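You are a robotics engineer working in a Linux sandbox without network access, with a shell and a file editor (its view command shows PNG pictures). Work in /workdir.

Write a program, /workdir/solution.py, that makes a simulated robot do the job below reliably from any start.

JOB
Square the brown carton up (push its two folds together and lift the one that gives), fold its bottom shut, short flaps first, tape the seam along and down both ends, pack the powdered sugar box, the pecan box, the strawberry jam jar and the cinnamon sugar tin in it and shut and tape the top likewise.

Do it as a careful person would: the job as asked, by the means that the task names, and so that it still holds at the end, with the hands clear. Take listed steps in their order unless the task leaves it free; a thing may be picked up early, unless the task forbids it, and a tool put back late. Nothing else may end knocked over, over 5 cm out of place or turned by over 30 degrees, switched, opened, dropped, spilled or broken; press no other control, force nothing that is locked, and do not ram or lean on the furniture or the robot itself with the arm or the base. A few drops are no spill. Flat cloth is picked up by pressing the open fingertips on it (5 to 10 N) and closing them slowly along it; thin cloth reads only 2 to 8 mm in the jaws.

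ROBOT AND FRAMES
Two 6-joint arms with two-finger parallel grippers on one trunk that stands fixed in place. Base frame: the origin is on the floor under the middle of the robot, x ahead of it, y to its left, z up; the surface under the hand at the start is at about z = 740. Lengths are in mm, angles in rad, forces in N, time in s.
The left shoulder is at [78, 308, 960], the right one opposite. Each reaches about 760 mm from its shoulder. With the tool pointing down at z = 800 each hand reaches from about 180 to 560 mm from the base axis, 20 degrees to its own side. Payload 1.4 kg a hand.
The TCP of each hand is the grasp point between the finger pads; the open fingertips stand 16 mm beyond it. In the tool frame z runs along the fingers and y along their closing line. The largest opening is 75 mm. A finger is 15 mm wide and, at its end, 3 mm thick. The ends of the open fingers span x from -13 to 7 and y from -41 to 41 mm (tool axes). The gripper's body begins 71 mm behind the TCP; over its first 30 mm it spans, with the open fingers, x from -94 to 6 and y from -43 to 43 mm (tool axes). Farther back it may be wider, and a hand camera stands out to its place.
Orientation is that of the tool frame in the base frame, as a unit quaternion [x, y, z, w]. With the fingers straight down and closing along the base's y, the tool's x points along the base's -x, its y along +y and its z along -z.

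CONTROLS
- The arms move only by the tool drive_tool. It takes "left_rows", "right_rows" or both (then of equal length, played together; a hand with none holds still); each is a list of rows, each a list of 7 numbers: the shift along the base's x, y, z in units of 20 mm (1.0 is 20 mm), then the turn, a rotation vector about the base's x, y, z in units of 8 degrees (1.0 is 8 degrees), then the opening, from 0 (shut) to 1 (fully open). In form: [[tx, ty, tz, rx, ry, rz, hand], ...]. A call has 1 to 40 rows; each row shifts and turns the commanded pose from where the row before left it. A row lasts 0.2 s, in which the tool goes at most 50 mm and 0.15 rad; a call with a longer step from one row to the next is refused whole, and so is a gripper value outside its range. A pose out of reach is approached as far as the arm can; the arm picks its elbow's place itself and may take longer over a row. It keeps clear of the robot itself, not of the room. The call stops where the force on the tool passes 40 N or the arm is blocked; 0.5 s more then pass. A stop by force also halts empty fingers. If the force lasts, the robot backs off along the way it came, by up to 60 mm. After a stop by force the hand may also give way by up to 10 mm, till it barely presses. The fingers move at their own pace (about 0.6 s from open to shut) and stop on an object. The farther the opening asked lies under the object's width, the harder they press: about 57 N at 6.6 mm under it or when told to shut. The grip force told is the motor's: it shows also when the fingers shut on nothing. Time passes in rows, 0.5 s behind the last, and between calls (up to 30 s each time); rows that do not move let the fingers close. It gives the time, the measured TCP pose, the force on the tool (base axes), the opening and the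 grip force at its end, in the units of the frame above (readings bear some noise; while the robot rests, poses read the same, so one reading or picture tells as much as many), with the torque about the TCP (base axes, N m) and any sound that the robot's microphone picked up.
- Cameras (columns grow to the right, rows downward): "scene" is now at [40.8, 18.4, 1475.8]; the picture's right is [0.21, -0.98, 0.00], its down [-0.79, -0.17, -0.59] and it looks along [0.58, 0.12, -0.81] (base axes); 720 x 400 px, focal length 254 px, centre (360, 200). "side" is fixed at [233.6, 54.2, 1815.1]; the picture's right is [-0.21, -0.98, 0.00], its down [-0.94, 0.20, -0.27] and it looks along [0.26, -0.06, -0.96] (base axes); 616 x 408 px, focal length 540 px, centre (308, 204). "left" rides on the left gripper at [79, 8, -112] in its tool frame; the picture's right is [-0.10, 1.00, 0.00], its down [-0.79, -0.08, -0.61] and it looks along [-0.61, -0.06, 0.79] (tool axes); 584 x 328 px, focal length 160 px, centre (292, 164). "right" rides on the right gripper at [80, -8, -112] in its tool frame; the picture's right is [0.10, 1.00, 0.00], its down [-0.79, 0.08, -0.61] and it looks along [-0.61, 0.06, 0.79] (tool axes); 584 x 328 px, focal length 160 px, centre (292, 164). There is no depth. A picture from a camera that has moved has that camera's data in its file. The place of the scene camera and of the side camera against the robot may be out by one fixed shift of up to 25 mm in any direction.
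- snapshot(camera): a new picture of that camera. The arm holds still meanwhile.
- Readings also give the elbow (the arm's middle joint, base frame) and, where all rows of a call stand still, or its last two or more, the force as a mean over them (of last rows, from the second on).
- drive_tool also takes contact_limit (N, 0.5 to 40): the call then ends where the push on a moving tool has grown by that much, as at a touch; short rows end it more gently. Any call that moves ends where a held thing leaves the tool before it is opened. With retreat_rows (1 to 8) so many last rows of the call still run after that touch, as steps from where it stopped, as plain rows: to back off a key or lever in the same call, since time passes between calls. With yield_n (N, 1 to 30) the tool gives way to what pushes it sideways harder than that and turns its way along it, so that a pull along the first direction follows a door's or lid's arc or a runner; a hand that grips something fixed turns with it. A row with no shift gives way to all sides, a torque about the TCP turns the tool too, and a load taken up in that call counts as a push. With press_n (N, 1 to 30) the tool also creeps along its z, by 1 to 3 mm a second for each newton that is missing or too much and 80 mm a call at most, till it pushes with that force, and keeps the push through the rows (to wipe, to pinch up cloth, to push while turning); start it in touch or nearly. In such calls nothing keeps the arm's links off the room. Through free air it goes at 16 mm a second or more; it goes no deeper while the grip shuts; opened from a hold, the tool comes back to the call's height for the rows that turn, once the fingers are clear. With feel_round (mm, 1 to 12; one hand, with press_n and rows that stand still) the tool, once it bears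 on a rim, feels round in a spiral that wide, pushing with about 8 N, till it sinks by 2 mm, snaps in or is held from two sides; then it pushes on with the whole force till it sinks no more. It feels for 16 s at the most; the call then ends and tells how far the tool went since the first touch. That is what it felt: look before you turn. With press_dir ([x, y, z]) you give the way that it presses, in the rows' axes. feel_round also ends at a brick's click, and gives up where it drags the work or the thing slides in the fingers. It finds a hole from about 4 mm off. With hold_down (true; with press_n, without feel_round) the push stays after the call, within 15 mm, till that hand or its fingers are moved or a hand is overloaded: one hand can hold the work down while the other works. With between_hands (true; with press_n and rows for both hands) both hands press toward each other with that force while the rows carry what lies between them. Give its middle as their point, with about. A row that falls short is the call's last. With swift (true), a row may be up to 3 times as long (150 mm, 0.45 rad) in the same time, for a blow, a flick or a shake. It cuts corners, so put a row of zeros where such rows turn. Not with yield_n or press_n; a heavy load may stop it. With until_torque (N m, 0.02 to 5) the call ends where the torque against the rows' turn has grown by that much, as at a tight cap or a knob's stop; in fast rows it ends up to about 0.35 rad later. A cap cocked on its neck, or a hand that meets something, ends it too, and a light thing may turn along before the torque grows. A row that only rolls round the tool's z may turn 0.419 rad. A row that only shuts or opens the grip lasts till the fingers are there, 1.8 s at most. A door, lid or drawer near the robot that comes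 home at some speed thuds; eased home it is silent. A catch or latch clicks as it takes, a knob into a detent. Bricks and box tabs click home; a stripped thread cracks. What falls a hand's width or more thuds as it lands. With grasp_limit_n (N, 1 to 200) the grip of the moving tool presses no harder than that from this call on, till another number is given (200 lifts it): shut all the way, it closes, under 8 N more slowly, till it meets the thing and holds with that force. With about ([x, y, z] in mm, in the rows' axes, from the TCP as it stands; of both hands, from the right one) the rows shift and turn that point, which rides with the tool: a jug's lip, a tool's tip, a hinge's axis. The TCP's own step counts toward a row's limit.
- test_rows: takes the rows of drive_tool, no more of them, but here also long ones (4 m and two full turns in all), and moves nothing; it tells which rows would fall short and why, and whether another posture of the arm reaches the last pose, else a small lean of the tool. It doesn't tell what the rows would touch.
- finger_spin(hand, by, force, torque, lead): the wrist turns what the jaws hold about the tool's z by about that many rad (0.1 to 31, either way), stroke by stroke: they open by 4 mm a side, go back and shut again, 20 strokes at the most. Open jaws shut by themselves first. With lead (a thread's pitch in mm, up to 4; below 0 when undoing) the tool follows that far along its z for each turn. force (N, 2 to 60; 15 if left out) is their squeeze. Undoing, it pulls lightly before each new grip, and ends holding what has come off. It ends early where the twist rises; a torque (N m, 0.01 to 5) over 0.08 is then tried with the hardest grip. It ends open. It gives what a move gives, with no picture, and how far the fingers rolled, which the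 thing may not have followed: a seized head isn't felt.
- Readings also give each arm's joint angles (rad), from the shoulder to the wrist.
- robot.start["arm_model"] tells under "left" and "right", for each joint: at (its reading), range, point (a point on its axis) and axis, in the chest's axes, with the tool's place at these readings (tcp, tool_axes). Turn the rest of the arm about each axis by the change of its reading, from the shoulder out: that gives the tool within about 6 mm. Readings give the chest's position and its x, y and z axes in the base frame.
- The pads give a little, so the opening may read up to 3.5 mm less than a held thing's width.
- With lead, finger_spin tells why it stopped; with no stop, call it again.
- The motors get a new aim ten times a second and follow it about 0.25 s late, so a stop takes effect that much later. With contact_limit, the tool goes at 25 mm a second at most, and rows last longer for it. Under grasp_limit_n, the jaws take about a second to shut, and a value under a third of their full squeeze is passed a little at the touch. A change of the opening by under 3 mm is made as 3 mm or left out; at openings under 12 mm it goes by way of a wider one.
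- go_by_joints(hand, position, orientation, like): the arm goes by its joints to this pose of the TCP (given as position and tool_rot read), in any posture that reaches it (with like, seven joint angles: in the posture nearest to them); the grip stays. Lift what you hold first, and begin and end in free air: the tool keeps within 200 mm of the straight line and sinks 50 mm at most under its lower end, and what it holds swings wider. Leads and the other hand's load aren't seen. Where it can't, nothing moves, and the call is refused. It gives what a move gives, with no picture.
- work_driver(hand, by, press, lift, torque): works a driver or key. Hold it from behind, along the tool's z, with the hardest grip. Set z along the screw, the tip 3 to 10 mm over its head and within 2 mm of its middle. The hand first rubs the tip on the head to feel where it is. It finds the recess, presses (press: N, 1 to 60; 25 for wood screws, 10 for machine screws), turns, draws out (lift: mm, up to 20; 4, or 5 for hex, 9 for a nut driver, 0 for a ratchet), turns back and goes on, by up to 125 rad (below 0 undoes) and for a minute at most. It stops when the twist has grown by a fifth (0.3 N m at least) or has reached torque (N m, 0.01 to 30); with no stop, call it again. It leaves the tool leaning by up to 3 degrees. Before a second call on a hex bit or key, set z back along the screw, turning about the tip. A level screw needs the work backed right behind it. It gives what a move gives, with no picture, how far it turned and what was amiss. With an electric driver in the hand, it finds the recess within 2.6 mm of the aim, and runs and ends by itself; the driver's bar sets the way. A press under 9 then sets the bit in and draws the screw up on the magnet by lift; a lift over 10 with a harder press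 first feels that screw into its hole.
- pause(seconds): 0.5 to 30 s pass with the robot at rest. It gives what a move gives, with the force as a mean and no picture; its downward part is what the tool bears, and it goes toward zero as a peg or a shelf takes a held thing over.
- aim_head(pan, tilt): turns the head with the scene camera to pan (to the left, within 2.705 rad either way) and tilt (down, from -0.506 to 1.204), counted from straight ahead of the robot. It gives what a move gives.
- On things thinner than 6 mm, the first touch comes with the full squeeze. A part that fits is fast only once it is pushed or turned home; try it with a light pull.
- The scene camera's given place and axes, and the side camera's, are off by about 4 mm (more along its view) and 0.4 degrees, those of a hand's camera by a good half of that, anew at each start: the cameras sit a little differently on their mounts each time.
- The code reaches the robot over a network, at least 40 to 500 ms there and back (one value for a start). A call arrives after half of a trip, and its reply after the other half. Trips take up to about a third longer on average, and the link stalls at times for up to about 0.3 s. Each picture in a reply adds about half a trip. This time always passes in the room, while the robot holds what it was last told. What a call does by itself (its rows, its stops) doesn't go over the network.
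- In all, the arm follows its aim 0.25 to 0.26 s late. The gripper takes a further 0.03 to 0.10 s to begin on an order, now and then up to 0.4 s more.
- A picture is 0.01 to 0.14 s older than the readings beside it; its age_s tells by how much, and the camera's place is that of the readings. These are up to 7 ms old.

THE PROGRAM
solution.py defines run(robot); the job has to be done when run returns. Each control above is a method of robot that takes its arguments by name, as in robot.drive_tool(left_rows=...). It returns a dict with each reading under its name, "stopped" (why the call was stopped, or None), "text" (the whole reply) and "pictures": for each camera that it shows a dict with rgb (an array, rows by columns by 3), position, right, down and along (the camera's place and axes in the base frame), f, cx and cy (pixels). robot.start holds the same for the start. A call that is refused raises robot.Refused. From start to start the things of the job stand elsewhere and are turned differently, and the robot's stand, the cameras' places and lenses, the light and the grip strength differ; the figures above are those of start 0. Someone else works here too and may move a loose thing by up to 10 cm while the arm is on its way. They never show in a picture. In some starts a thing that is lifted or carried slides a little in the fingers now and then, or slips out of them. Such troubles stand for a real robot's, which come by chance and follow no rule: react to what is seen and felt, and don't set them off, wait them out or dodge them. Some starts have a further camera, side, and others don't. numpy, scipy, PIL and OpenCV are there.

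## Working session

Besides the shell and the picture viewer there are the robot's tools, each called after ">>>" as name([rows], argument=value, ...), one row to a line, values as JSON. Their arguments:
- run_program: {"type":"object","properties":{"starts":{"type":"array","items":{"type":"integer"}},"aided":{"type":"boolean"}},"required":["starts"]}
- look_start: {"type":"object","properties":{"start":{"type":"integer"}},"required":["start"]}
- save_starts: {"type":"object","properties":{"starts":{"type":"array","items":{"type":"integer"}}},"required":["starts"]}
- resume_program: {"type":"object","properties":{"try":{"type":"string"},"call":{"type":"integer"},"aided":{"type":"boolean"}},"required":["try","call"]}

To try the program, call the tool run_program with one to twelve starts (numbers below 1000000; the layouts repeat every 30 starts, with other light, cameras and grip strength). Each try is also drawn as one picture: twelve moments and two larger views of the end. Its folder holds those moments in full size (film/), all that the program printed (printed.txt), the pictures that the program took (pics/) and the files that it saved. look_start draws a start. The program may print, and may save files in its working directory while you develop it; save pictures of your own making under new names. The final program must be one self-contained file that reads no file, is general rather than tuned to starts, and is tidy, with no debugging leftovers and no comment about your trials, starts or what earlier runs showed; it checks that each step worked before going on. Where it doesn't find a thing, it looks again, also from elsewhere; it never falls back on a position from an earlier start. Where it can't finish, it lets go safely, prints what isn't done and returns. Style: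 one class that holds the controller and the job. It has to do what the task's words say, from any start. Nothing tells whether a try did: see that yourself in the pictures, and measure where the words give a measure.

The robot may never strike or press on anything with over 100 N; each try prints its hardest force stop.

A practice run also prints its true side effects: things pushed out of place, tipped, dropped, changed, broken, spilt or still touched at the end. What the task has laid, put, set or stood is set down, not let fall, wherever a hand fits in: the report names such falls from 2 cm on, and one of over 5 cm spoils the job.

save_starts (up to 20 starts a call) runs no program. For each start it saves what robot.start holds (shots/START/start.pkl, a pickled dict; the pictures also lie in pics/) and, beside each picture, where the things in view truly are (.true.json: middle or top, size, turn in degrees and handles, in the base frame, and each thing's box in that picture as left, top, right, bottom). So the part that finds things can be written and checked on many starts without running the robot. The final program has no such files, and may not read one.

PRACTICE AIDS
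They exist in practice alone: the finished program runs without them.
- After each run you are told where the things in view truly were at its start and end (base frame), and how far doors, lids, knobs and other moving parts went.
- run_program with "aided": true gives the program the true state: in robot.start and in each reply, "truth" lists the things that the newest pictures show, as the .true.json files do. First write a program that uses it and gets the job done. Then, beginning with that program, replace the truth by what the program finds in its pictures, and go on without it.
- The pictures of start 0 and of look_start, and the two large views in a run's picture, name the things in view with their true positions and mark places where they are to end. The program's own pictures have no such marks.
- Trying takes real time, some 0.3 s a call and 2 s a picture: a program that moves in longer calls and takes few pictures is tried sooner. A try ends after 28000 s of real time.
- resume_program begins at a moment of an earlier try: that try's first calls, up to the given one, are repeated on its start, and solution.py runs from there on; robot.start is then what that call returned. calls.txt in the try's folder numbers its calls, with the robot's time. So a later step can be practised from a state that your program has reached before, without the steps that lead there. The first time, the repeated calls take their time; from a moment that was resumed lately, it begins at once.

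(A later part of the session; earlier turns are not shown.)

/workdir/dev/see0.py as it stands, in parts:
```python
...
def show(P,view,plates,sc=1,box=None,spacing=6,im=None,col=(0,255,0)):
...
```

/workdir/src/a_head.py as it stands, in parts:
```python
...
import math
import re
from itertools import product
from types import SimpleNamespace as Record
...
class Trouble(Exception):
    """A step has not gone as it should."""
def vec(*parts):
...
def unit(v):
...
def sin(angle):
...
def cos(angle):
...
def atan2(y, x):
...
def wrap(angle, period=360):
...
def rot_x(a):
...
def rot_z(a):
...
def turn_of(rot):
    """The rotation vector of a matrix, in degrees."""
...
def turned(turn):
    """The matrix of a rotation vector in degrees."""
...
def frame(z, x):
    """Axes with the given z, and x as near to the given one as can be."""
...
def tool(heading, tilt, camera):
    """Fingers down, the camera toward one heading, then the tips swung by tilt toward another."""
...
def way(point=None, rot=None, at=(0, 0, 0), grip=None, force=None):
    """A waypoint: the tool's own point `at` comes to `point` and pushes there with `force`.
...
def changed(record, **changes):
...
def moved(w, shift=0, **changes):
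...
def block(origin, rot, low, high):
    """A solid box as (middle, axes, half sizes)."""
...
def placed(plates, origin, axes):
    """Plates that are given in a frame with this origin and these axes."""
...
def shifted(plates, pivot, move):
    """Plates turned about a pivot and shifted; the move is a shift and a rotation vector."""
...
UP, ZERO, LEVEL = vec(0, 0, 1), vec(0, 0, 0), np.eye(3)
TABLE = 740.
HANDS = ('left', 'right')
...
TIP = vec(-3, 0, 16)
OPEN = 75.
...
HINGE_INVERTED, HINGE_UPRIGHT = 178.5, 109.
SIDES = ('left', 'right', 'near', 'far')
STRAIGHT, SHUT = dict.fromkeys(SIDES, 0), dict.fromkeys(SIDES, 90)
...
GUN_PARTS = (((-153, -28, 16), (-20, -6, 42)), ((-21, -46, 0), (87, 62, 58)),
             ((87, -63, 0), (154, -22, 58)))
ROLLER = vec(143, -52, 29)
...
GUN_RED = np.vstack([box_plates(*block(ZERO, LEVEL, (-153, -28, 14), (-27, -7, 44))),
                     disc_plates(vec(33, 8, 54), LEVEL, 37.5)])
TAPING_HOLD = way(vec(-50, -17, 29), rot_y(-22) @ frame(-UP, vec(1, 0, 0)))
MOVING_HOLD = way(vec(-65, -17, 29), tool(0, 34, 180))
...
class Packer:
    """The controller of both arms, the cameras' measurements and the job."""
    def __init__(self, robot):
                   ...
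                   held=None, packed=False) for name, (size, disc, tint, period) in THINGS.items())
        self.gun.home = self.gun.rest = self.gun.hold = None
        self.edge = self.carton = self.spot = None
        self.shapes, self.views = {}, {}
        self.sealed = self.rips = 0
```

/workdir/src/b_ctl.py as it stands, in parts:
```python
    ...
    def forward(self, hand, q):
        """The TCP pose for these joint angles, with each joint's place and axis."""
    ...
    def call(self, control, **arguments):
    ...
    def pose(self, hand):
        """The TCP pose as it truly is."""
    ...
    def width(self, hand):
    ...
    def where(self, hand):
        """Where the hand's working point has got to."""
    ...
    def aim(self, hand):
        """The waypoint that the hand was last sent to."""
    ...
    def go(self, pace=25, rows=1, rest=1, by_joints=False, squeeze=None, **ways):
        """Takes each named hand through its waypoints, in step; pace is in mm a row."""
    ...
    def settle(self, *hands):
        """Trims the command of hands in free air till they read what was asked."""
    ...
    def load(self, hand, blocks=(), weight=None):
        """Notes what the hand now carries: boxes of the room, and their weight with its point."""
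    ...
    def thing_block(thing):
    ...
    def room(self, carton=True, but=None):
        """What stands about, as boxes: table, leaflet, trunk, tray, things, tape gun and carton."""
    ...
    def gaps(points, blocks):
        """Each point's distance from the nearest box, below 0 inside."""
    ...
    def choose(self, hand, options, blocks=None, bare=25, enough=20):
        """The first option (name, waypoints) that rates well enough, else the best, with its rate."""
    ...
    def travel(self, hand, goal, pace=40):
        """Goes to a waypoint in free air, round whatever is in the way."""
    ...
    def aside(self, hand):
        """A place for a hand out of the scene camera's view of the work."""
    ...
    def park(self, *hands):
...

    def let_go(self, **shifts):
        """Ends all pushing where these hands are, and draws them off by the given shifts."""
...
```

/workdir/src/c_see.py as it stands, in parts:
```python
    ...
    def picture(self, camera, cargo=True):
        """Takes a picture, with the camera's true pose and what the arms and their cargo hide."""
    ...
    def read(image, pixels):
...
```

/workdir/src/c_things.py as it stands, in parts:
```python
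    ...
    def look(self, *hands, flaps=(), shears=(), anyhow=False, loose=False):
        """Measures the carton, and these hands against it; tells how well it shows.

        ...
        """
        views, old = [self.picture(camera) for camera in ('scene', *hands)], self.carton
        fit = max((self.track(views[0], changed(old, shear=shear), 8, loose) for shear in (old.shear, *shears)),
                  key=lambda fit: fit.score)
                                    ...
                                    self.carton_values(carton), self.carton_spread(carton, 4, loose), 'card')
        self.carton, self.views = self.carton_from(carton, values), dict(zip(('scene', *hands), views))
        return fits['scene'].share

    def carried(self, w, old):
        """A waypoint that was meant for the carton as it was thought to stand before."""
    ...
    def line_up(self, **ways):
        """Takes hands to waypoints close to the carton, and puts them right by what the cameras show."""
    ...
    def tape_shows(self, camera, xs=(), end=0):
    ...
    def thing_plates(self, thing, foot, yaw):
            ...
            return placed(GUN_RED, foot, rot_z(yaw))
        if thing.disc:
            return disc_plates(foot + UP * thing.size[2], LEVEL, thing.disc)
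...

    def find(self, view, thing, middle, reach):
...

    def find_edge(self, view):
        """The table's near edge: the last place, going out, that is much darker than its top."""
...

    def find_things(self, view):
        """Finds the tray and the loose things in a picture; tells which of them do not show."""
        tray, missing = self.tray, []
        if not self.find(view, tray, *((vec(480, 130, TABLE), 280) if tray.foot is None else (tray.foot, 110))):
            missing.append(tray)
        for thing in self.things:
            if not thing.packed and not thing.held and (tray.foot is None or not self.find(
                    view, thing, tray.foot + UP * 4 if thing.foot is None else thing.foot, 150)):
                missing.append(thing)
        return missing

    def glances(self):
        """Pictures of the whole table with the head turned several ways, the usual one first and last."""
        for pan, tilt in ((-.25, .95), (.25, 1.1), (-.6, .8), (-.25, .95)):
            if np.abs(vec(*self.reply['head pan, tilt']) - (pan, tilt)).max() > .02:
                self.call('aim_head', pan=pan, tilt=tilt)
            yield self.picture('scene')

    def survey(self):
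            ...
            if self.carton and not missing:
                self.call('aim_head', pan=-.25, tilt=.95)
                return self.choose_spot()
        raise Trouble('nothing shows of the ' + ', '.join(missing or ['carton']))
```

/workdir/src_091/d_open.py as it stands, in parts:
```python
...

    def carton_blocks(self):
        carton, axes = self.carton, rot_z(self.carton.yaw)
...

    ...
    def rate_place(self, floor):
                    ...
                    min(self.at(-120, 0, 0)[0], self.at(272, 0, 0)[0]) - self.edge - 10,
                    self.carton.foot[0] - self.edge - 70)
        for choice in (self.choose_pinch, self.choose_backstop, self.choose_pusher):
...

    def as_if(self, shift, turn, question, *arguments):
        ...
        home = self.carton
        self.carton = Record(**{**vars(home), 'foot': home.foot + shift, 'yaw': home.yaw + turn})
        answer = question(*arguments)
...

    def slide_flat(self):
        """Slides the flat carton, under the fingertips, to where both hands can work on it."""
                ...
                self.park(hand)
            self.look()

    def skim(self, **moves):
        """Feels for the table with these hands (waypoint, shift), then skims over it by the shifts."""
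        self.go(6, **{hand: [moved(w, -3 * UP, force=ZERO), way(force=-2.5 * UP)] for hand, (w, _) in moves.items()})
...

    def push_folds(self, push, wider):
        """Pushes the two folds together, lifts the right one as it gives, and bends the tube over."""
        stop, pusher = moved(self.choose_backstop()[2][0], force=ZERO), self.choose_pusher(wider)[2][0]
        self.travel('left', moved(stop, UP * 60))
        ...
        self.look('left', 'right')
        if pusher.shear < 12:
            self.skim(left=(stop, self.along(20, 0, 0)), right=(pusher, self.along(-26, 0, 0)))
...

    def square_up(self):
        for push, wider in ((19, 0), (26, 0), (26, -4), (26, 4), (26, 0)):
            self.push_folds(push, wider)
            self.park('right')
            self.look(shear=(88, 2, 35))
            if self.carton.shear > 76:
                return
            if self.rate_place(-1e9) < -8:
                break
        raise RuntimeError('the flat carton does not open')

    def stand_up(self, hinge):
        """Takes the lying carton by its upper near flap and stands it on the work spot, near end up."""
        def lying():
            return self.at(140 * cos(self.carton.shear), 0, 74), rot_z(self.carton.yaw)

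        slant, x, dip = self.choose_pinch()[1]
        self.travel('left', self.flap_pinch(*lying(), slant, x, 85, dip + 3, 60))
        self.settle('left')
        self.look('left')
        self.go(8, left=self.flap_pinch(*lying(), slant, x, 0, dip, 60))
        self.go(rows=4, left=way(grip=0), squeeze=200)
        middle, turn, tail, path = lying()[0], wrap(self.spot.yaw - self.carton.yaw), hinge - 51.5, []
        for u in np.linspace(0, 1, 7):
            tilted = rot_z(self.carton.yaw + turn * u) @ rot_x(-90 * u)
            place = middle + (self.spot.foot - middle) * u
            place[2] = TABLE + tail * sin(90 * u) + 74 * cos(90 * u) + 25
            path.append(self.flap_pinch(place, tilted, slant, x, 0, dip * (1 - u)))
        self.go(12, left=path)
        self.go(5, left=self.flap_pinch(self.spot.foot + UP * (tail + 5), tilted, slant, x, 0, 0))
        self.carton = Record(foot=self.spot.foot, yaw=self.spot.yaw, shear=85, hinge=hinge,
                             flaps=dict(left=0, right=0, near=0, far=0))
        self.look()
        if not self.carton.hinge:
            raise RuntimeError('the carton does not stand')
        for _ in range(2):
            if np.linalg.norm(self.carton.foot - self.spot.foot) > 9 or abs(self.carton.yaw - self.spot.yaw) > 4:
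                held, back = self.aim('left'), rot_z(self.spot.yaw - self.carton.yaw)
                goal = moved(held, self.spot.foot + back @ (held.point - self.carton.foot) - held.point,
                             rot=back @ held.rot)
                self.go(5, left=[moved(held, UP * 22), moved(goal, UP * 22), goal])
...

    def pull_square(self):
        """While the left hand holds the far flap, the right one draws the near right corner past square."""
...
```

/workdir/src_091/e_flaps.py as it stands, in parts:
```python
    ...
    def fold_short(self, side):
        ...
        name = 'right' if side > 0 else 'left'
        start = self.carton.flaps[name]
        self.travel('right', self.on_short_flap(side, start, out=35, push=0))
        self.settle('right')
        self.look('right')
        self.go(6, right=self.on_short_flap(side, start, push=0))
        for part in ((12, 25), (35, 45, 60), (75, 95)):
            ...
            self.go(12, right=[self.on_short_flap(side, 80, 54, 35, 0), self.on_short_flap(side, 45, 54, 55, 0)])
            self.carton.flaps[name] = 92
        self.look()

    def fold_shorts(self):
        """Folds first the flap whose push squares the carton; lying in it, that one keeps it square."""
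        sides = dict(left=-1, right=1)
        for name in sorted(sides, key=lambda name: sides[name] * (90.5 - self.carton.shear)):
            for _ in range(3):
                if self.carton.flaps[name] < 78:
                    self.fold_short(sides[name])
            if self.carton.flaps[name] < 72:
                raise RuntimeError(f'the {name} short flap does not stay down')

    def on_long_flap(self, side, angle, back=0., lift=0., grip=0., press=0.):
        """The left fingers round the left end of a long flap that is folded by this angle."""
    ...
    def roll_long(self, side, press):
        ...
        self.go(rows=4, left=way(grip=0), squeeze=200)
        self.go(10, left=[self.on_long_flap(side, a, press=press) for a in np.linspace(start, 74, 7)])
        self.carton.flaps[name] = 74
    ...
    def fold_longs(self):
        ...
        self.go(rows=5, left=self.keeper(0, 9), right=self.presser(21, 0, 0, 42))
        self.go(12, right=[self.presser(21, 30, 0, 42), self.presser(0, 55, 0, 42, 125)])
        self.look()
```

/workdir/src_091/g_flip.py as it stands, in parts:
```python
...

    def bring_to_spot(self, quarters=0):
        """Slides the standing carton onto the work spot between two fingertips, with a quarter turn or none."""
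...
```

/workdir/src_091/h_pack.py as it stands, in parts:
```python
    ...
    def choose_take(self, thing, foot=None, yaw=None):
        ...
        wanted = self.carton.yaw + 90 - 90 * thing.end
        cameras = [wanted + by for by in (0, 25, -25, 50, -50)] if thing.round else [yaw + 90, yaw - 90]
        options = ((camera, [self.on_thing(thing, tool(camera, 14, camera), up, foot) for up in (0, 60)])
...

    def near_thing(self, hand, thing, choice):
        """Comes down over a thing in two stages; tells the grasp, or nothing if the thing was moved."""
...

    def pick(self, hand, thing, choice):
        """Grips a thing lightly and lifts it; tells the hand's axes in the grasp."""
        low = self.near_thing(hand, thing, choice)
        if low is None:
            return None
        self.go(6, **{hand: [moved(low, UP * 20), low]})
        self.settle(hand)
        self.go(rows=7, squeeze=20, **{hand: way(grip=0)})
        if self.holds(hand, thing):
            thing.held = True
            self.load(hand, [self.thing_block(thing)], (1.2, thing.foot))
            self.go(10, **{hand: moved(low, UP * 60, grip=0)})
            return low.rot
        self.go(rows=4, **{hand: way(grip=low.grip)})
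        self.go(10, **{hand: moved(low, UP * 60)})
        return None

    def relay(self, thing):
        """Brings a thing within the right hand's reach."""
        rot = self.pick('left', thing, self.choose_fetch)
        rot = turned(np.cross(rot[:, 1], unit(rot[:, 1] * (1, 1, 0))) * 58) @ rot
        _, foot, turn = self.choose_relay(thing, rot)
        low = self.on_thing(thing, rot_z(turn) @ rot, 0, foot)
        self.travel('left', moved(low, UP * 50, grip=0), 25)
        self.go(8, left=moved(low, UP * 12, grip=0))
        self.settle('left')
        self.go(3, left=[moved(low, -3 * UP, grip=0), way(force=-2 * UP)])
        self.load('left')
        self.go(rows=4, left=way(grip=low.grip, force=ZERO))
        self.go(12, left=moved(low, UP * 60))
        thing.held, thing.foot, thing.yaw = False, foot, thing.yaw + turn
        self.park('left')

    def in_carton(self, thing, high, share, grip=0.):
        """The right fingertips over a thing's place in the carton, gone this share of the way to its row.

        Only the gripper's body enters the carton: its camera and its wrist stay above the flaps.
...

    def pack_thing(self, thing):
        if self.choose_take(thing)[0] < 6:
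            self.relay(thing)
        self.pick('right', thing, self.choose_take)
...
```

```bash
cd /workdir && python3 - <<'E'
def sub(f,a,b,n=1):
    s=open(f).read(); assert s.count(a)>=1,(f,a); open(f,'w').write(s.replace(a,b) if n==0 else s.replace(a,b,n))
def cut(f,a,b,new):
    s=open(f).read(); i=s.index(a); j=s.index(b,i) if b else len(s); open(f,'w').write(s[:i]+new+s[j:])
C,D,E='src/c_things.py','src/d_open.py','src/e_flaps.py'
sub(C,'''        views, old = [self.picture(camera) for camera in ('scene', *hands)], self.carton
''','''        cameras = ['scene', *(hand for hand in hands if hand != self.gun.held)]
        views, old = [self.picture(camera) for camera in cameras], self.carton
''')
sub(C,'''dict(zip(('scene', *hands), views))
''','''dict(zip(cameras, views))
        if self.gun.held in hands:
            self.sight_roller(views[0])
''')
sub(C,'''    def find_things(self, view):
        """Finds the tray and the loose things in a picture; tells which of them do not show."""
        tray, missing = self.tray, []
        if not self.find(view, tray, *((vec(480, 130, TABLE), 280) if tray.foot is None else (tray.foot, 110))):
            missing.append(tray)
        for thing in self.things:
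            if not thing.packed and not thing.held and (tray.foot is None or not self.find(
                    view, thing, tray.foot + UP * 4 if thing.foot is None else thing.foot, 150)):
                missing.append(thing)
        return missing
''','''    def find_things(self, view, reach=150):
        """Finds the tray and the things still to be packed, and tells which of these show."""
        tray = self.tray
        self.find(view, tray, *((vec(480, 130, TABLE), 280) if tray.foot is None else (tray.foot, reach)))
        return [thing for thing in self.things if tray.foot is not None and not thing.packed and not thing.held
                and self.find(view, thing, tray.foot + UP * 4 if thing.foot is None else thing.foot, reach)]
''')
sub(C,'''    def find_edge(self, view):''','''    def gun_in_hand(self, hold):
        """The gun's origin and axes, for a pose of the right tool in the gun's own frame."""
        point, rot = self.pose('right')
        return point - rot @ hold.rot.T @ hold.point, rot @ hold.rot.T

    def check_hold(self):
        """Measures how the gun lies in the fingers; tells by how many degrees it has turned in them."""
        def slid(move):
            return way(hold.point + move[:3], turned(move[3:]) @ hold.rot)

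        hold = self.gun.hold
        fit = self.fit(self.picture('right', cargo=False), lambda move: placed(GUN_RED, *self.gun_in_hand(slid(move))),
                       np.zeros(6), np.diag(np.square((6, 2, 3, 1.5, 4, 1.5))), 'red')
        if fit.share > .5:
            self.gun.hold = slid(fit.values)
        return np.linalg.norm(turn_of(self.gun.hold.rot @ TAPING_HOLD.rot.T))

    def sight_roller(self, view):
        """Puts the right hand's place right by where the scene camera shows the gun."""
        origin, axes = self.gun_in_hand(self.gun.hold)
        fit = self.fit(view, lambda move: shifted(placed(GUN_RED, origin, axes), origin + axes @ vec(30, 0, 29), move),
                       np.zeros(6), np.diag(np.square((5, 5, 5, 2, 2, 2))), 'red')
        if fit.share > .5:
            lever = axes @ (ROLLER - vec(30, 0, 29))
            self.arm['right'].bias = self.arm['right'].bias + fit.values[:3] + turned(fit.values[3:]) @ lever - lever

    def find_edge(self, view):''')

# ---- opening
sub(D,'''                    self.carton.foot[0] - self.edge - 70)''','''                    self.carton.foot[0] - self.edge - 70, 34 - abs(self.carton.yaw + 86))''')
sub(D,'''        self.carton = Record(**{**vars(home), 'foot': home.foot + shift, 'yaw': home.yaw + turn})''','''        self.carton = changed(home, foot=home.foot + shift, yaw=home.yaw + turn)''')
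cut(D,'    def slide_flat(self):','    def skim(','''    def slide_flat(self, path):
        """Slides the flat carton, under the fingertips, through stops (shift, turn)."""
        both = self.choose_press('left', -55, path)[0] >= 8
        plans = {hand: self.choose_press(hand, x, path)[2]
                 for hand, x in ({'left': -55, 'right': 150} if both else {'right': 60}).items()}
        old, press, ways = self.carton, -4.5 * UP, {}
        self.line_up(**{hand: plan[0] for hand, plan in plans.items()})
        for hand, plan in plans.items():
            stops = [self.carried(w, old) for w in plan[1:]]
            ways[hand] = [stops[0], way(force=press)]
            for a, b in zip(stops, stops[1:]):
                slide = b.point - a.point
                ways[hand] += [way(force=press + 3.5 * slide / max(10, np.linalg.norm(slide))), b]
            ways[hand].append(way(force=press))
        self.go(8, **ways)
        self.carton = changed(self.carton, foot=self.carton.foot + path[-1][0], yaw=self.carton.yaw + path[-1][1])
        self.let_go(**{hand: UP * 50 for hand in plans})
        self.park(*plans)
        self.look()

''')
cut(D,'    def let_go(self','    def push_folds(','')
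cut(D,'''        stop, pusher = moved(self.choose_backstop()''','''        if pusher.shear < 12:''','''        stop, pusher, old = moved(self.choose_backstop()[2][0], force=ZERO), self.choose_pusher(wider)[2][0], self.carton
        for up in (55, 22):
            self.line_up(left=moved(stop, UP * up), right=moved(pusher, UP * up))
            stop, pusher, old = self.carried(stop, old), self.carried(pusher, old), self.carton
''')
cut(D,'    def square_up(self):','    def pull_square(','''    def square_up(self):
        """Slides the flat carton to where both hands can work on it, and opens it to a square tube."""
        for _ in range(3):
            path = self.carton.shear < 12 and self.better_place()
            if not path:
                break
            self.slide_flat(path)
        self.push_folds(*((19, 0), (26, 0), (26, -4), (26, 4))[self.attempt % 4])
        self.park(*HANDS)
        self.carton.shear = 88
        self.look(shears=(2, 20, 35, 50, 65, 78))

    def pinch_flap(self):
        self.go(rows=4, left=way(grip=0), squeeze=200)
        if not .8 < self.width('left') < 7:
            raise Trouble('the left fingers have missed the flap')

    def stand_up(self):
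        """Takes the lying carton by its upper near flap and stands it on the work spot, near end up."""
        def lying():
            return self.at(140 * cos(self.carton.shear), 0, 74), rot_z(self.carton.yaw)

        self.find_things(self.views['scene'], 40)
        self.choose_spot()
        hinge, (slant, x, dip) = HINGE_UPRIGHT if self.sealed else HINGE_INVERTED, self.choose_pinch()[1]
        self.line_up(left=self.flap_pinch(*lying(), slant, x, 85, dip + 3, 60))
        self.go(8, left=self.flap_pinch(*lying(), slant, x, 0, dip, 60))
        self.pinch_flap()
        middle, turn, tail, path = lying()[0], wrap(self.spot.yaw - self.carton.yaw), hinge - 51.5, []
        for u in np.linspace(0, 1, 7):
            tilted = rot_z(self.carton.yaw + turn * u) @ rot_x(-90 * u)
            place = middle + (self.spot.foot - middle) * u
            place[2] = TABLE + tail * sin(90 * u) + 74 * cos(90 * u) + 25
            path.append(self.flap_pinch(place, tilted, slant, x, 0, dip * (1 - u)))
        self.go(12, left=path)
        self.go(5, left=self.flap_pinch(self.spot.foot + UP * (tail + 5), tilted, slant, x, 0, 0))
        self.carton = changed(self.carton, foot=self.spot.foot, yaw=self.spot.yaw, shear=85, hinge=hinge)
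        self.look(loose=True, anyhow=True)
        if not self.carton.hinge:
            raise Trouble('the carton does not stand')
        if self.astray(10, 4):
            held = self.aim('left')
            goal = self.as_if(self.spot.foot - self.carton.foot, self.spot.yaw - self.carton.yaw,
                              self.carried, held, self.carton)
            self.go(5, left=[moved(held, UP * 22), moved(goal, UP * 22), goal])
            self.carton = changed(self.carton, foot=self.spot.foot, yaw=self.spot.yaw)
            self.look(loose=True)
        for _ in range(2):
            if self.carton.shear < 85:
                self.pull_square()
                self.look(loose=True)
        self.go(rows=4, left=way(grip=50))
        self.step('left', self.along(-50, 0, 60))
        self.park('left')
        self.look(anyhow=True)

''')
sub(D,'''    def carton_blocks(self):''','''    def astray(self, shift, turn):
        """Whether the carton is farther than this off the work spot."""
        return np.linalg.norm(self.carton.foot - self.spot.foot) > shift or abs(self.carton.yaw - self.spot.yaw) > turn

    def carton_blocks(self):''')

# ---- flaps
cut(E,'''        start = self.carton.flaps[name]
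        self.travel('right', self.on_short_flap''','''        self.go(6, right=self.on_short_flap(side, start, push=0))''','''        start = min(self.carton.flaps[name], 60)
        self.line_up(right=self.on_short_flap(side, start, out=35, push=0))
''')
cut(E,'''            self.carton.flaps[name] = 92''','    def on_long_flap(','''            self.carton.flaps[name] = 92
        self.look('right', flaps=[name])

    def open_shorts(self):
        """The sides of the short flaps that are still up; first the one whose push squares the carton."""
        sides = [side for side, name in zip((-1, 1), HANDS) if self.carton.flaps[name] < 62]
        return sorted(sides, key=lambda side: side * (90.5 - self.carton.shear))

    def fold_next_short(self):
        self.return_gun()
        self.centre_open()
        self.fold_short(self.open_shorts()[0])

''')
cut(E,'''        start = self.carton.flaps[name]
        self.travel('left', self.on_long_flap''','''        self.go(10, left=[self.on_long_flap(side, a, press''','''        self.line_up(left=self.on_long_flap(side, self.carton.flaps[name], 60, grip=44))
        start = self.carton.flaps[name]
        self.go(10, left=self.on_long_flap(side, start, grip=44))
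        self.pinch_flap()
''')
sub(E,'''        self.look()
        if not self.carton.hinge or self.carton.flaps['far'] < 55:
            raise RuntimeError('the far long flap does not fold')
''','''        self.look(loose=True)
''')
sub(E,'''        self.go(12, right=[self.presser(21, 30, 0, 42), self.presser(0, 55, 0, 42, 125)])
        self.look()
''','''        self.go(12, right=[self.presser(21, 30, 0, 42), self.presser(0, 55, 0, 42, 125)])

    def shut_flaps(self):
        """Folds the long flaps, and tacks them with tape while the left hand keeps them down."""
        self.return_gun()
        self.centre_open()
        self.fold_longs()
        self.fetch_gun()
        for harder in (0, 2, 4):
            self.roll_seam(20, harder)
            self.look()
            if self.tape_shows('scene', (30, 47, 64)).sum() > 1:
                break
        else:
            raise Trouble('no tape shows on the flaps')
        self.let_go(left=self.along(-60, 0, 60))
        self.carton = changed(self.carton, flaps=dict(SHUT))
        self.look(flaps=('near', 'far'))
        if min(self.carton.flaps['near'], self.carton.flaps['far']) < 70:
            raise Trouble('the long flaps have sprung open')
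        self.carton = changed(self.carton, flaps=dict(SHUT), taped=True)
''')
E
cat > src/f_tape.py <<'E'

    # ------------------------------------------------------------------ taping

    def on_gun(self, up, grip):
        """The right hand round the tape gun's handle, or so far over it."""
        gun, axes = self.gun, rot_z(self.gun.yaw)
        return way(gun.foot + axes @ gun.hold.point + vec(-.08, .08, 1) * up, axes @ gun.hold.rot, grip=grip, force=ZERO)

    def take_gun(self, hold, lift):
        gun = self.gun
        gun.hold = hold
        self.travel('right', self.on_gun(70, OPEN))
        self.look_at(gun, 'right', 130)
        self.go(12, right=[self.on_gun(70, OPEN), self.on_gun(40, OPEN)])
        if self.look_at(gun, 'right', 40) > 25:
            raise Trouble('the tape gun has been moved')
        self.go(10, right=[self.on_gun(38, OPEN), self.on_gun(0, OPEN)])
        if gun.home is None:
            gun.home = self.arm['right'].q - self.arm['right'].offset
        self.go(rows=5, right=way(grip=0), squeeze=200)
        if abs(self.width('right') - 22) > 6:
            raise Trouble('the right fingers have missed the tape gun')
        gun.held, axes = 'right', rot_z(gun.yaw)
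        self.load('right', [block(gun.foot, axes, *part) for part in GUN_PARTS], (4.5, gun.foot + axes @ vec(20, -5, 25)))
        self.go(12, right=self.on_gun(lift, 0))

    def set_gun(self, place, lift):
        """Carries the gun to a place (foot, yaw) at this height, and sets it down."""
        self.gun.foot, self.gun.yaw = place
        if np.linalg.norm(self.aim('right').point - self.on_gun(lift, 0).point) > 190:
            self.travel('right', self.on_gun(130, 0), 30)
        self.go(12, right=[self.on_gun(lift, 0), self.on_gun(8, 0)])
        self.settle('right')
        self.go(3, right=self.on_gun(-2, 0))
        self.load('right')
        self.gun.held = None
        self.go(rows=3, right=self.on_gun(0, 0))
        self.go(rows=4, right=way(grip=OPEN))
        self.go(15, right=self.on_gun(110, OPEN))

    def move_gun(self, place):
        """Lays the gun elsewhere. For this the hand takes it the other way round, which turns its wrist less."""
        if not self.gun.held:
            self.take_gun(MOVING_HOLD, 30)
        self.set_gun(place, 30)

    def ready_gun(self):
        """Lays the gun clear of the work and turned so that the wrist can take it for taping."""
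        x, y = self.gun.foot[:2]
        foot = vec(min(np.clip(x, 470, 530), self.edge + 225), max(-635, min(y, -545) - 90 * (y > -455)), TABLE)
        foot[1] = y - np.clip(y + 545, 0, 90)
        rest = foot, atan2(foot[1] + 260, foot[0] - 100) + 62
        self.move_gun(rest)
        self.gun.rest = rest
        self.park('right')
        self.look()

    def fetch_gun(self):
        if not self.gun.held:
            self.take_gun(TAPING_HOLD, 130)
            self.check_hold()

    def return_gun(self):
        if self.gun.held:
            self.set_gun(self.gun.rest, 40)

    def put_gun_back(self):
        """Lays the gun where the arm first took it."""
        point, rot = self.forward('right', self.gun.home + self.arm['right'].offset)[:2]
        yaw = atan2(*(rot @ MOVING_HOLD.rot.T)[1::-1, 0])
        foot = vec(*(point - rot_z(yaw) @ MOVING_HOLD.point)[:2], TABLE)
        self.move_gun((foot, yaw))
        if self.look_at(self.gun, 'right', 100) > 25:
            raise Trouble('the tape gun does not lie in its place')
        self.park(*HANDS)
        self.gun.packed = True

    def on_seam(self, x, z, lean, push=0., press=0.):
        """The gun's roller in the seam's plane, z above the shut flaps, the handle leaning to the right."""
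        axes, hold = frame(self.along(0, -1, 0), self.along(-sin(lean), 0, -cos(lean))), self.gun.hold
        return way(self.at(x, 0, self.carton.hinge + 6 + z), axes @ hold.rot, (ROLLER - hold.point) @ hold.rot, 0,
                   self.along(push, 0, -press))

    def backstop(self, out=0., push=0.):
        """The left fingertips on the left end wall, across from the roller."""
        return way(self.at(-104 - out, 0, self.carton.hinge - 22), self.tool(0, 62, 180), TIP, 0,
                   self.along(push, 0, 0))

    def roll(self, pace, *stops, **others):
        """Takes the roller through stops in the seam's plane, and then measures where it has got to."""
        self.go(pace, right=[self.on_seam(*stop) for stop in stops], **others)
        self.look('right')

    def bring_gun(self, *stop, **others):
        """Brings the roller to a stop, with a new grip on the gun if it has turned in the fingers."""
        if np.linalg.norm(self.aim('right').point - self.on_seam(*stop).point) > 45:
            self.travel('right', self.on_seam(*stop), 30)
        if self.check_hold() > 14:
            self.return_gun()
            self.fetch_gun()
        self.line_up(right=self.on_seam(*stop), **others)

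    def roll_seam(self, end, harder):
        """Presses the roller on the right end of the seam and rolls it along."""
        press = 6.5 + harder
        self.bring_gun(85, 36, 5)
        self.roll(3, (85, 11, 5), (85, 11, 5, 0, press))
        self.roll(3, (88, 11, 5, 2, press), (96, 11, 5, 2, press))
        self.roll(4, (96, 11, 5, -1, press), ((96 + end) / 2, 11, 5, -1, press))
        self.go(4, right=self.on_seam(end, 11, 5, -1, press))
        self.go(8, right=[self.on_seam(end, 11, 5), self.on_seam(end, 45, 5), self.on_seam(125, 60, 5)])

    def roll_end(self, harder):
        """Rolls tape down the right end wall while the left hand backs the carton."""
        push = 6 + harder
        self.bring_gun(145, -14, 10, left=self.backstop(40))
        self.roll(5, (122, -14, 10), left=self.backstop(7))
        self.go(3, right=self.on_seam(115, -14, 10), left=self.backstop())
        self.roll(4, (115, -14, 10, -push / 2), (115, -14, 10, -push),
                  left=[self.backstop(0, push / 2), self.backstop(0, push)])
        self.roll(3, (115, -10, 10, -push), (115, -30, 10, -push, 1))
        self.go(3, right=self.on_seam(115, -50, 10, -push, 1))
        self.go(5, right=[self.on_seam(116, -48, 10), self.on_seam(135, -40, 10)], left=[self.backstop(), self.backstop(15)])
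        self.go(12, right=[self.on_seam(135, 30, 7), self.on_seam(100, 40, 5)], left=self.backstop(60))

    def inspect_tape(self):
        """Whether there is tape on the left end, the seam's left and right part, and the right end."""
        options = ((None, [way(self.at(x, 55, self.carton.hinge + z), self.tool(heading, tilt, heading + 180), grip=OPEN)])
                   for z, x, heading, tilt in product((-15, 15), (200, 185), (120, 100, 80), (22, 30, 38)))
        self.park('left')
        self.travel('right', self.choose('right', options, self.room(), 0, 25)[2][0])
        self.look('right')
        seam = self.tape_shows('scene', np.linspace(-93, 93, 12))
        return (self.tape_shows('scene', end=-1).all(), seam[:6].all(), seam[6:].all(),
                self.tape_shows('right', end=1).all())

    def tape_further(self):
        """Tapes what is bare on the right; when all is taped there, first turns the carton half round."""
        end = seam = False
        if not self.gun.held or self.astray(30, 9):
            self.return_gun()
            self.centre_shut()
            left_end, left, seam, end = self.inspect_tape()
            if left_end and left and seam and end:
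                self.sealed += 1
                return
            if seam and end:
                self.bring_to_spot(1)
                self.centre_shut()
                end, seam = left_end, left
        self.fetch_gun()
        harder = max(0, self.attempt - 1) % 3 * 1.5
        if not end:
            self.roll_end(harder)
        if not seam:
            self.roll_seam(-15, harder)
        self.return_gun()
E
sed -i '/max(-635, min(y, -545)/c\        foot = vec(min(np.clip(x, 470, 530), self.edge + 225), y - np.clip(y + 545, 0, 90), TABLE)' src/f_tape.py && sed -i '/^        foot\[1\] = y - np.clip/d' src/f_tape.py
python3 - <<'E'
def sub(f,a,b,n=1):
    s=open(f).read(); assert s.count(a)>=1,(f,a); open(f,'w').write(s.replace(a,b) if n==0 else s.replace(a,b,n))
def cut(f,a,b,new):
    s=open(f).read(); i=s.index(a); j=s.index(b,i) if b else len(s); open(f,'w').write(s[:i]+new+s[j:])
G,H='/workdir/src/g_flip.py','/workdir/src/h_pack.py'
cut(G,'    def bring_to_spot(',None,'''    def bring_to_spot(self, quarters):
        """Slides the shut carton onto the work spot between two fingertips, with a quarter turn or none."""
        carton, spot = self.carton, self.spot
        facing = spot.yaw - 90 * quarters + wrap(carton.yaw - spot.yaw, 90)
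        half = 104 if abs(wrap(facing - carton.yaw, 180)) < 45 else 74
        self.line_up(**self.on_walls(carton.foot, facing, half, 30))
        carton = self.carton
        facing += wrap(carton.yaw - facing, 90)
        self.between(5, self.on_walls(carton.foot, facing, half))
        self.go(rows=4, **self.on_walls(carton.foot, facing, half, squeeze=4))
        self.between(7, *(self.on_walls(carton.foot + (spot.foot - carton.foot) * u, facing + (spot.yaw - facing) * u,
                                        half, squeeze=4) for u in np.linspace(0, 1, 2 + 6 * quarters)[1:]))
        self.carton = changed(carton, foot=spot.foot, yaw=carton.yaw + spot.yaw - facing)
        self.let_go(left=rot_z(spot.yaw) @ vec(-40, 0, 10), right=rot_z(spot.yaw) @ vec(35, -35, 50))
        self.look()

    def centre_shut(self):
        """Brings the shut carton back to the work spot, lengthwise, if it has strayed."""
        for _ in range(3):
            self.carton.yaw = self.spot.yaw + wrap(self.carton.yaw - self.spot.yaw + 45, 180) - 45
            if not self.astray(20, 6):
                return
            self.bring_to_spot(int(self.carton.yaw - self.spot.yaw > 45))

    def take_ends(self, y, z):
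        for hand, w in self.on_ends(y - 15, z + 45, 45).items():
            self.travel(hand, w)
        self.between(15, self.on_ends(y, z, 25))
        self.line_up(**self.on_ends(y, z, 25))
        self.between(5, self.on_ends(y, z))
        self.go(rows=6, **self.on_ends(y, z, squeeze=4.5))

    def leave_ends(self, y, z):
        self.go(rows=4, **self.on_ends(y, z))
        self.between(8, self.on_ends(y, z, 22), self.on_ends(-40, max(130, z), 35))
        self.park(*HANDS)

    def centre_open(self):
        """Slides the open carton back to the work spot if it has strayed."""
        for _ in range(2):
            if self.astray(20, 6):
                self.take_ends(0, self.carton.hinge - 30)
                self.carton = changed(self.carton, foot=self.spot.foot, yaw=self.spot.yaw)
                self.between(4, self.on_ends(0, self.carton.hinge - 30, squeeze=4.5))
                self.leave_ends(0, self.carton.hinge - 30)
                self.look()

    def turn_over(self):
        """Lifts the carton below its middle, so that it swings over, and rolls it down on its edge."""
        if not self.carton.hinge:
            return self.stand_up()
        self.centre_shut()
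        self.take_ends(-22, 84)
        self.between(6, self.on_ends(-70, 158, squeeze=4.5))
        for stop in ((-66, 135), (-40, 130), (-10, 119), (22, 98)):
            self.between(4, self.on_ends(*stop, squeeze=4.5))
        self.carton = changed(self.carton, hinge=HINGE_UPRIGHT, flaps=STRAIGHT, under=SHUT, taped=False)
        self.leave_ends(22, 98)
        self.look(anyhow=True)
''')
sub(H,'thing.round','thing.disc',0)
cut(H,'    def near_thing(','    def in_carton(','''    def pick(self, hand, thing, choice):
        """Comes down over a thing, looking twice, grips it lightly and lifts it."""
        low, above = choice(thing)[2]
        self.travel(hand, above)
        for up, reach, slack in ((60, 130, 35), (22, 50, 14)):
            self.go(8, **{hand: moved(low, UP * up)})
            yaw = thing.yaw
            if self.look_at(thing, hand, reach) > slack:
                raise Trouble(f'the {thing.name} has been moved')
            low = self.on_thing(thing, rot_z(thing.yaw - yaw) @ low.rot)
        self.go(6, **{hand: [moved(low, UP * 20), low]})
        self.settle(hand)
        self.go(rows=7, squeeze=20, **{hand: way(grip=0)})
        if abs(self.width(hand) + 1.5 - thing.size[0]) > 6:
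            raise Trouble(f'the fingers have missed the {thing.name}')
        thing.held, thing.grasp = hand, low.rot
        self.load(hand, [self.thing_block(thing)], (1.2, thing.foot))
        self.go(10, **{hand: moved(low, UP * 60, grip=0)})

    def relay(self, thing):
        """Sets down what the left hand holds, within the right one's reach."""
        rot = thing.grasp
        rot = turned(np.cross(rot[:, 1], unit(rot[:, 1] * (1, 1, 0))) * 58) @ rot
        _, foot, turn = self.choose_relay(thing, rot)
        low = self.on_thing(thing, rot_z(turn) @ rot, 0, foot)
        self.travel('left', moved(low, UP * 50, grip=0), 25)
        self.go(8, left=moved(low, UP * 14, grip=0))
        self.settle('left')
        self.go(3, left=[moved(low, -3 * UP, grip=0), way(force=-2 * UP)])
        self.load('left')
        thing.held, thing.foot, thing.yaw = None, foot, thing.yaw + turn
        self.go(rows=4, left=way(grip=low.grip, force=ZERO))
        self.go(12, left=moved(low, UP * 60))
        self.park('left')

''')
cut(H,'    def pack_thing(',None,'''    def stow(self, thing):
        """Stands what the right hand holds in its corner of the carton."""
        self.travel('right', self.in_carton(thing, 235, 0), 25)
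        self.go(8, right=self.in_carton(thing, 190, 0))
        self.line_up(right=self.in_carton(thing, 190, 0))
        low, loose = 48 if thing.disc else 43, thing.size[0] + 11
        self.go(7, right=[self.in_carton(thing, *stop) for stop in ((180, 0), (115, 0), (85, 1))])
        self.go(4, right=self.in_carton(thing, low + 12, 1))
        self.go(4, right=self.in_carton(thing, low, 1))
        if self.where('right')[2] > TABLE + low + 15:
            raise Trouble(f'the {thing.name} does not come down in the carton')
        self.load('right')
        thing.held, thing.packed, thing.foot = None, True, self.where('right') * (1, 1, 0) + UP * (TABLE + 7)
        self.go(rows=4, right=self.in_carton(thing, low, .9, loose))
        self.go(7, right=[self.in_carton(thing, *stop, loose) for stop in ((70, .85), (110, 0), (215, 0))])
        self.find(self.picture('right'), thing, thing.foot, 40)

    def pack(self, thing):
        """Takes a thing one stage on: into the carton, or first within the right hand's reach."""
        if not thing.held:
            self.centre_open()
            self.park(*HANDS)
            for view in self.glances():
                if thing in self.find_things(view):
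                    break
            if self.choose_take(thing)[0] >= 6:
                self.pick('right', thing, self.choose_take)
            else:
                self.pick('left', thing, self.choose_fetch)
        if thing.held == 'left':
            self.relay(thing)
        else:
            self.stow(thing)
''')
sub('/workdir/src/c_things.py','''        return [thing for thing in self.things if tray''','''        return [thing.name for thing in self.things if tray''')
sub(H,'if thing in self.find_things','if thing.name in self.find_things')
sub(H,'''                    break
            if self.choose_take''','''                    break
            self.face_work()
            if self.choose_take''')
sub('/workdir/src/c_things.py','''    def glances(self):
        """Pictures of the whole table with the head turned several ways, the usual one first and last."""
        for pan, tilt in ((-.25, .95), (.25, 1.1), (-.6, .8), (-.25, .95)):
            if np.abs(vec(*self.reply['head pan, tilt']) - (pan, tilt)).max() > .02:
                self.call('aim_head', pan=pan, tilt=tilt)
            yield self.picture('scene')
''','''    def face_work(self, pan=-.25, tilt=.95):
        if np.abs(vec(*self.reply['head pan, tilt']) - (pan, tilt)).max() > .03:
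            self.call('aim_head', pan=pan, tilt=tilt)

    def glances(self):
        """Pictures of the table with the head turned the usual way, then other ways."""
        for turn in ((), (.25, 1.1), (-.6, .8)):
            self.face_work(*turn)
            yield self.picture('scene')
''')
sub('/workdir/src/c_things.py',"                self.call('aim_head', pan=-.25, tilt=.95)\n","                self.face_work()\n")
sub('/workdir/src/a_head.py','''        self.gun.home =''','''        for thing, end in zip(self.things, (-1, 1, -1, 1)):
            thing.end = end
        self.gun.home =''')
sub('/workdir/src/a_head.py','self.sealed = self.rips = 0','self.sealed = self.attempt = 0')
sub('/workdir/src/a_head.py','import re\n','from functools import partial\n')
sub('/workdir/src/b_ctl.py','''        self.rips += len(re.findall(r'\\brip\\b', reply.get('text', '')))\n''','')
E
cat > src/z_main.py <<'E'

    # ------------------------------------------------------------------ the job

    def choose_spot(self):
        """The work spot: in reach of both hands, with room for the carton to turn beside the tray."""
        for y in range(-225, -266, -10):
            foot = vec(435 + (y + 225) / 4, y, TABLE)
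            if self.gaps(foot[None], [self.thing_block(self.tray)])[0] > 145:
                break
        self.spot = Record(foot=foot, yaw=atan2(y - 300, foot[0] - 60) - 6.5)

    def withdraw(self, hand):
        """Draws a hand back out of the work; it keeps what it carries, but lets go of anything else."""
        arm, rot = self.arm[hand], self.pose(hand)[1]
        if arm.cargo and self.width(hand) < 12:
            self.load(hand)
            for thing in (*self.things, self.gun):
                if thing.held == hand:
                    thing.held, thing.foot = None, vec(*self.pose(hand)[0][:2], TABLE)
        if np.linalg.norm(self.aim(hand).point - self.aside(hand).point) > 30:
            if not arm.cargo and self.width(hand) > arm.grip + .8:
                self.go(rows=4, **{hand: way(self.where(hand), rot, arm.at, min(OPEN, self.width(hand) + 20), ZERO)})
            self.let_go(**{hand: UP * 70 if arm.cargo else UP * 25 - rot[:, 2] * 65})

    def back_off(self):
        """Takes both hands aside after trouble, and looks at the carton afresh."""
        for move, hand in product((self.withdraw, self.park, self.park), HANDS[::-1]):
            try:
                move(hand)
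            except Trouble as trouble:
                print('While backing off:', trouble)
        standing = self.carton.hinge
        self.look(flaps=SIDES if standing and not self.carton.taped else (),
                  shears=() if standing else (2, 20, 35, 50, 65, 78, 88), anyhow=True)

    def goals(self):
        """The job in its order: what is to be done, whether it is, the step toward it, and how often to take it."""
        def closing(end, name):
            return [(f'fold the short {name} flaps', lambda: self.sealed > end or not self.open_shorts(),
                     self.fold_next_short, 8),
                    (f'fold the long {name} flaps', lambda: self.sealed > end or self.carton.taped, self.shut_flaps, 5),
                    (f'tape the {name}', lambda: self.sealed > end, self.tape_further, 10)]

        return [('find the things', lambda: self.spot, self.survey, 1),
                ('lay the tape gun ready', lambda: self.gun.rest, self.ready_gun, 4),
                ('square the carton up', lambda: self.carton.hinge or self.carton.shear > 76, self.square_up, 8),
                ('stand the carton up', lambda: self.sealed or self.carton.hinge, self.stand_up, 4),
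                *closing(0, 'bottom'),
                ('turn the carton over', lambda: self.carton.hinge == HINGE_UPRIGHT, self.turn_over, 5),
                *((f'pack the {thing.name}', partial(getattr, thing, 'packed'), partial(self.pack, thing), 9)
                  for thing in self.things),
                *closing(1, 'top'),
                ('put the tape gun back', lambda: self.gun.packed, self.put_gun_back, 4)]

    def take_step(self, name, step):
        try:
            step()
        except (Trouble, self.robot.Refused) as trouble:
            print(f'Trouble with "{name}": {trouble}')
            if self.spot:
                self.back_off()

    def work(self):
        """Takes the step toward the first goal that is not met, again and again."""
        goals = self.goals()
        attempts = [0] * len(goals)
        while (k := next((k for k, goal in enumerate(goals) if not goal[1]()), None)) is not None:
            name, _, step, most = goals[k]
            if attempts[k] == most:
                return print('Not done:', '; '.join(goal[0] for goal in goals[k:]))
            self.attempt = attempts[k]
            attempts[k] += 1
            self.take_step(name, step)
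        print('The carton is packed, and taped at both ends.')


def run(robot):
    Packer(robot).work()
E
cat src/*.py > /tmp/s.py && python3 -m pyflakes /tmp/s.py; grep -n "GUN_TOOL\|GUN_GRIP\|RuntimeError\|self.log" /tmp/s.py
```

```text
python3.13: No module named pyflakes
```

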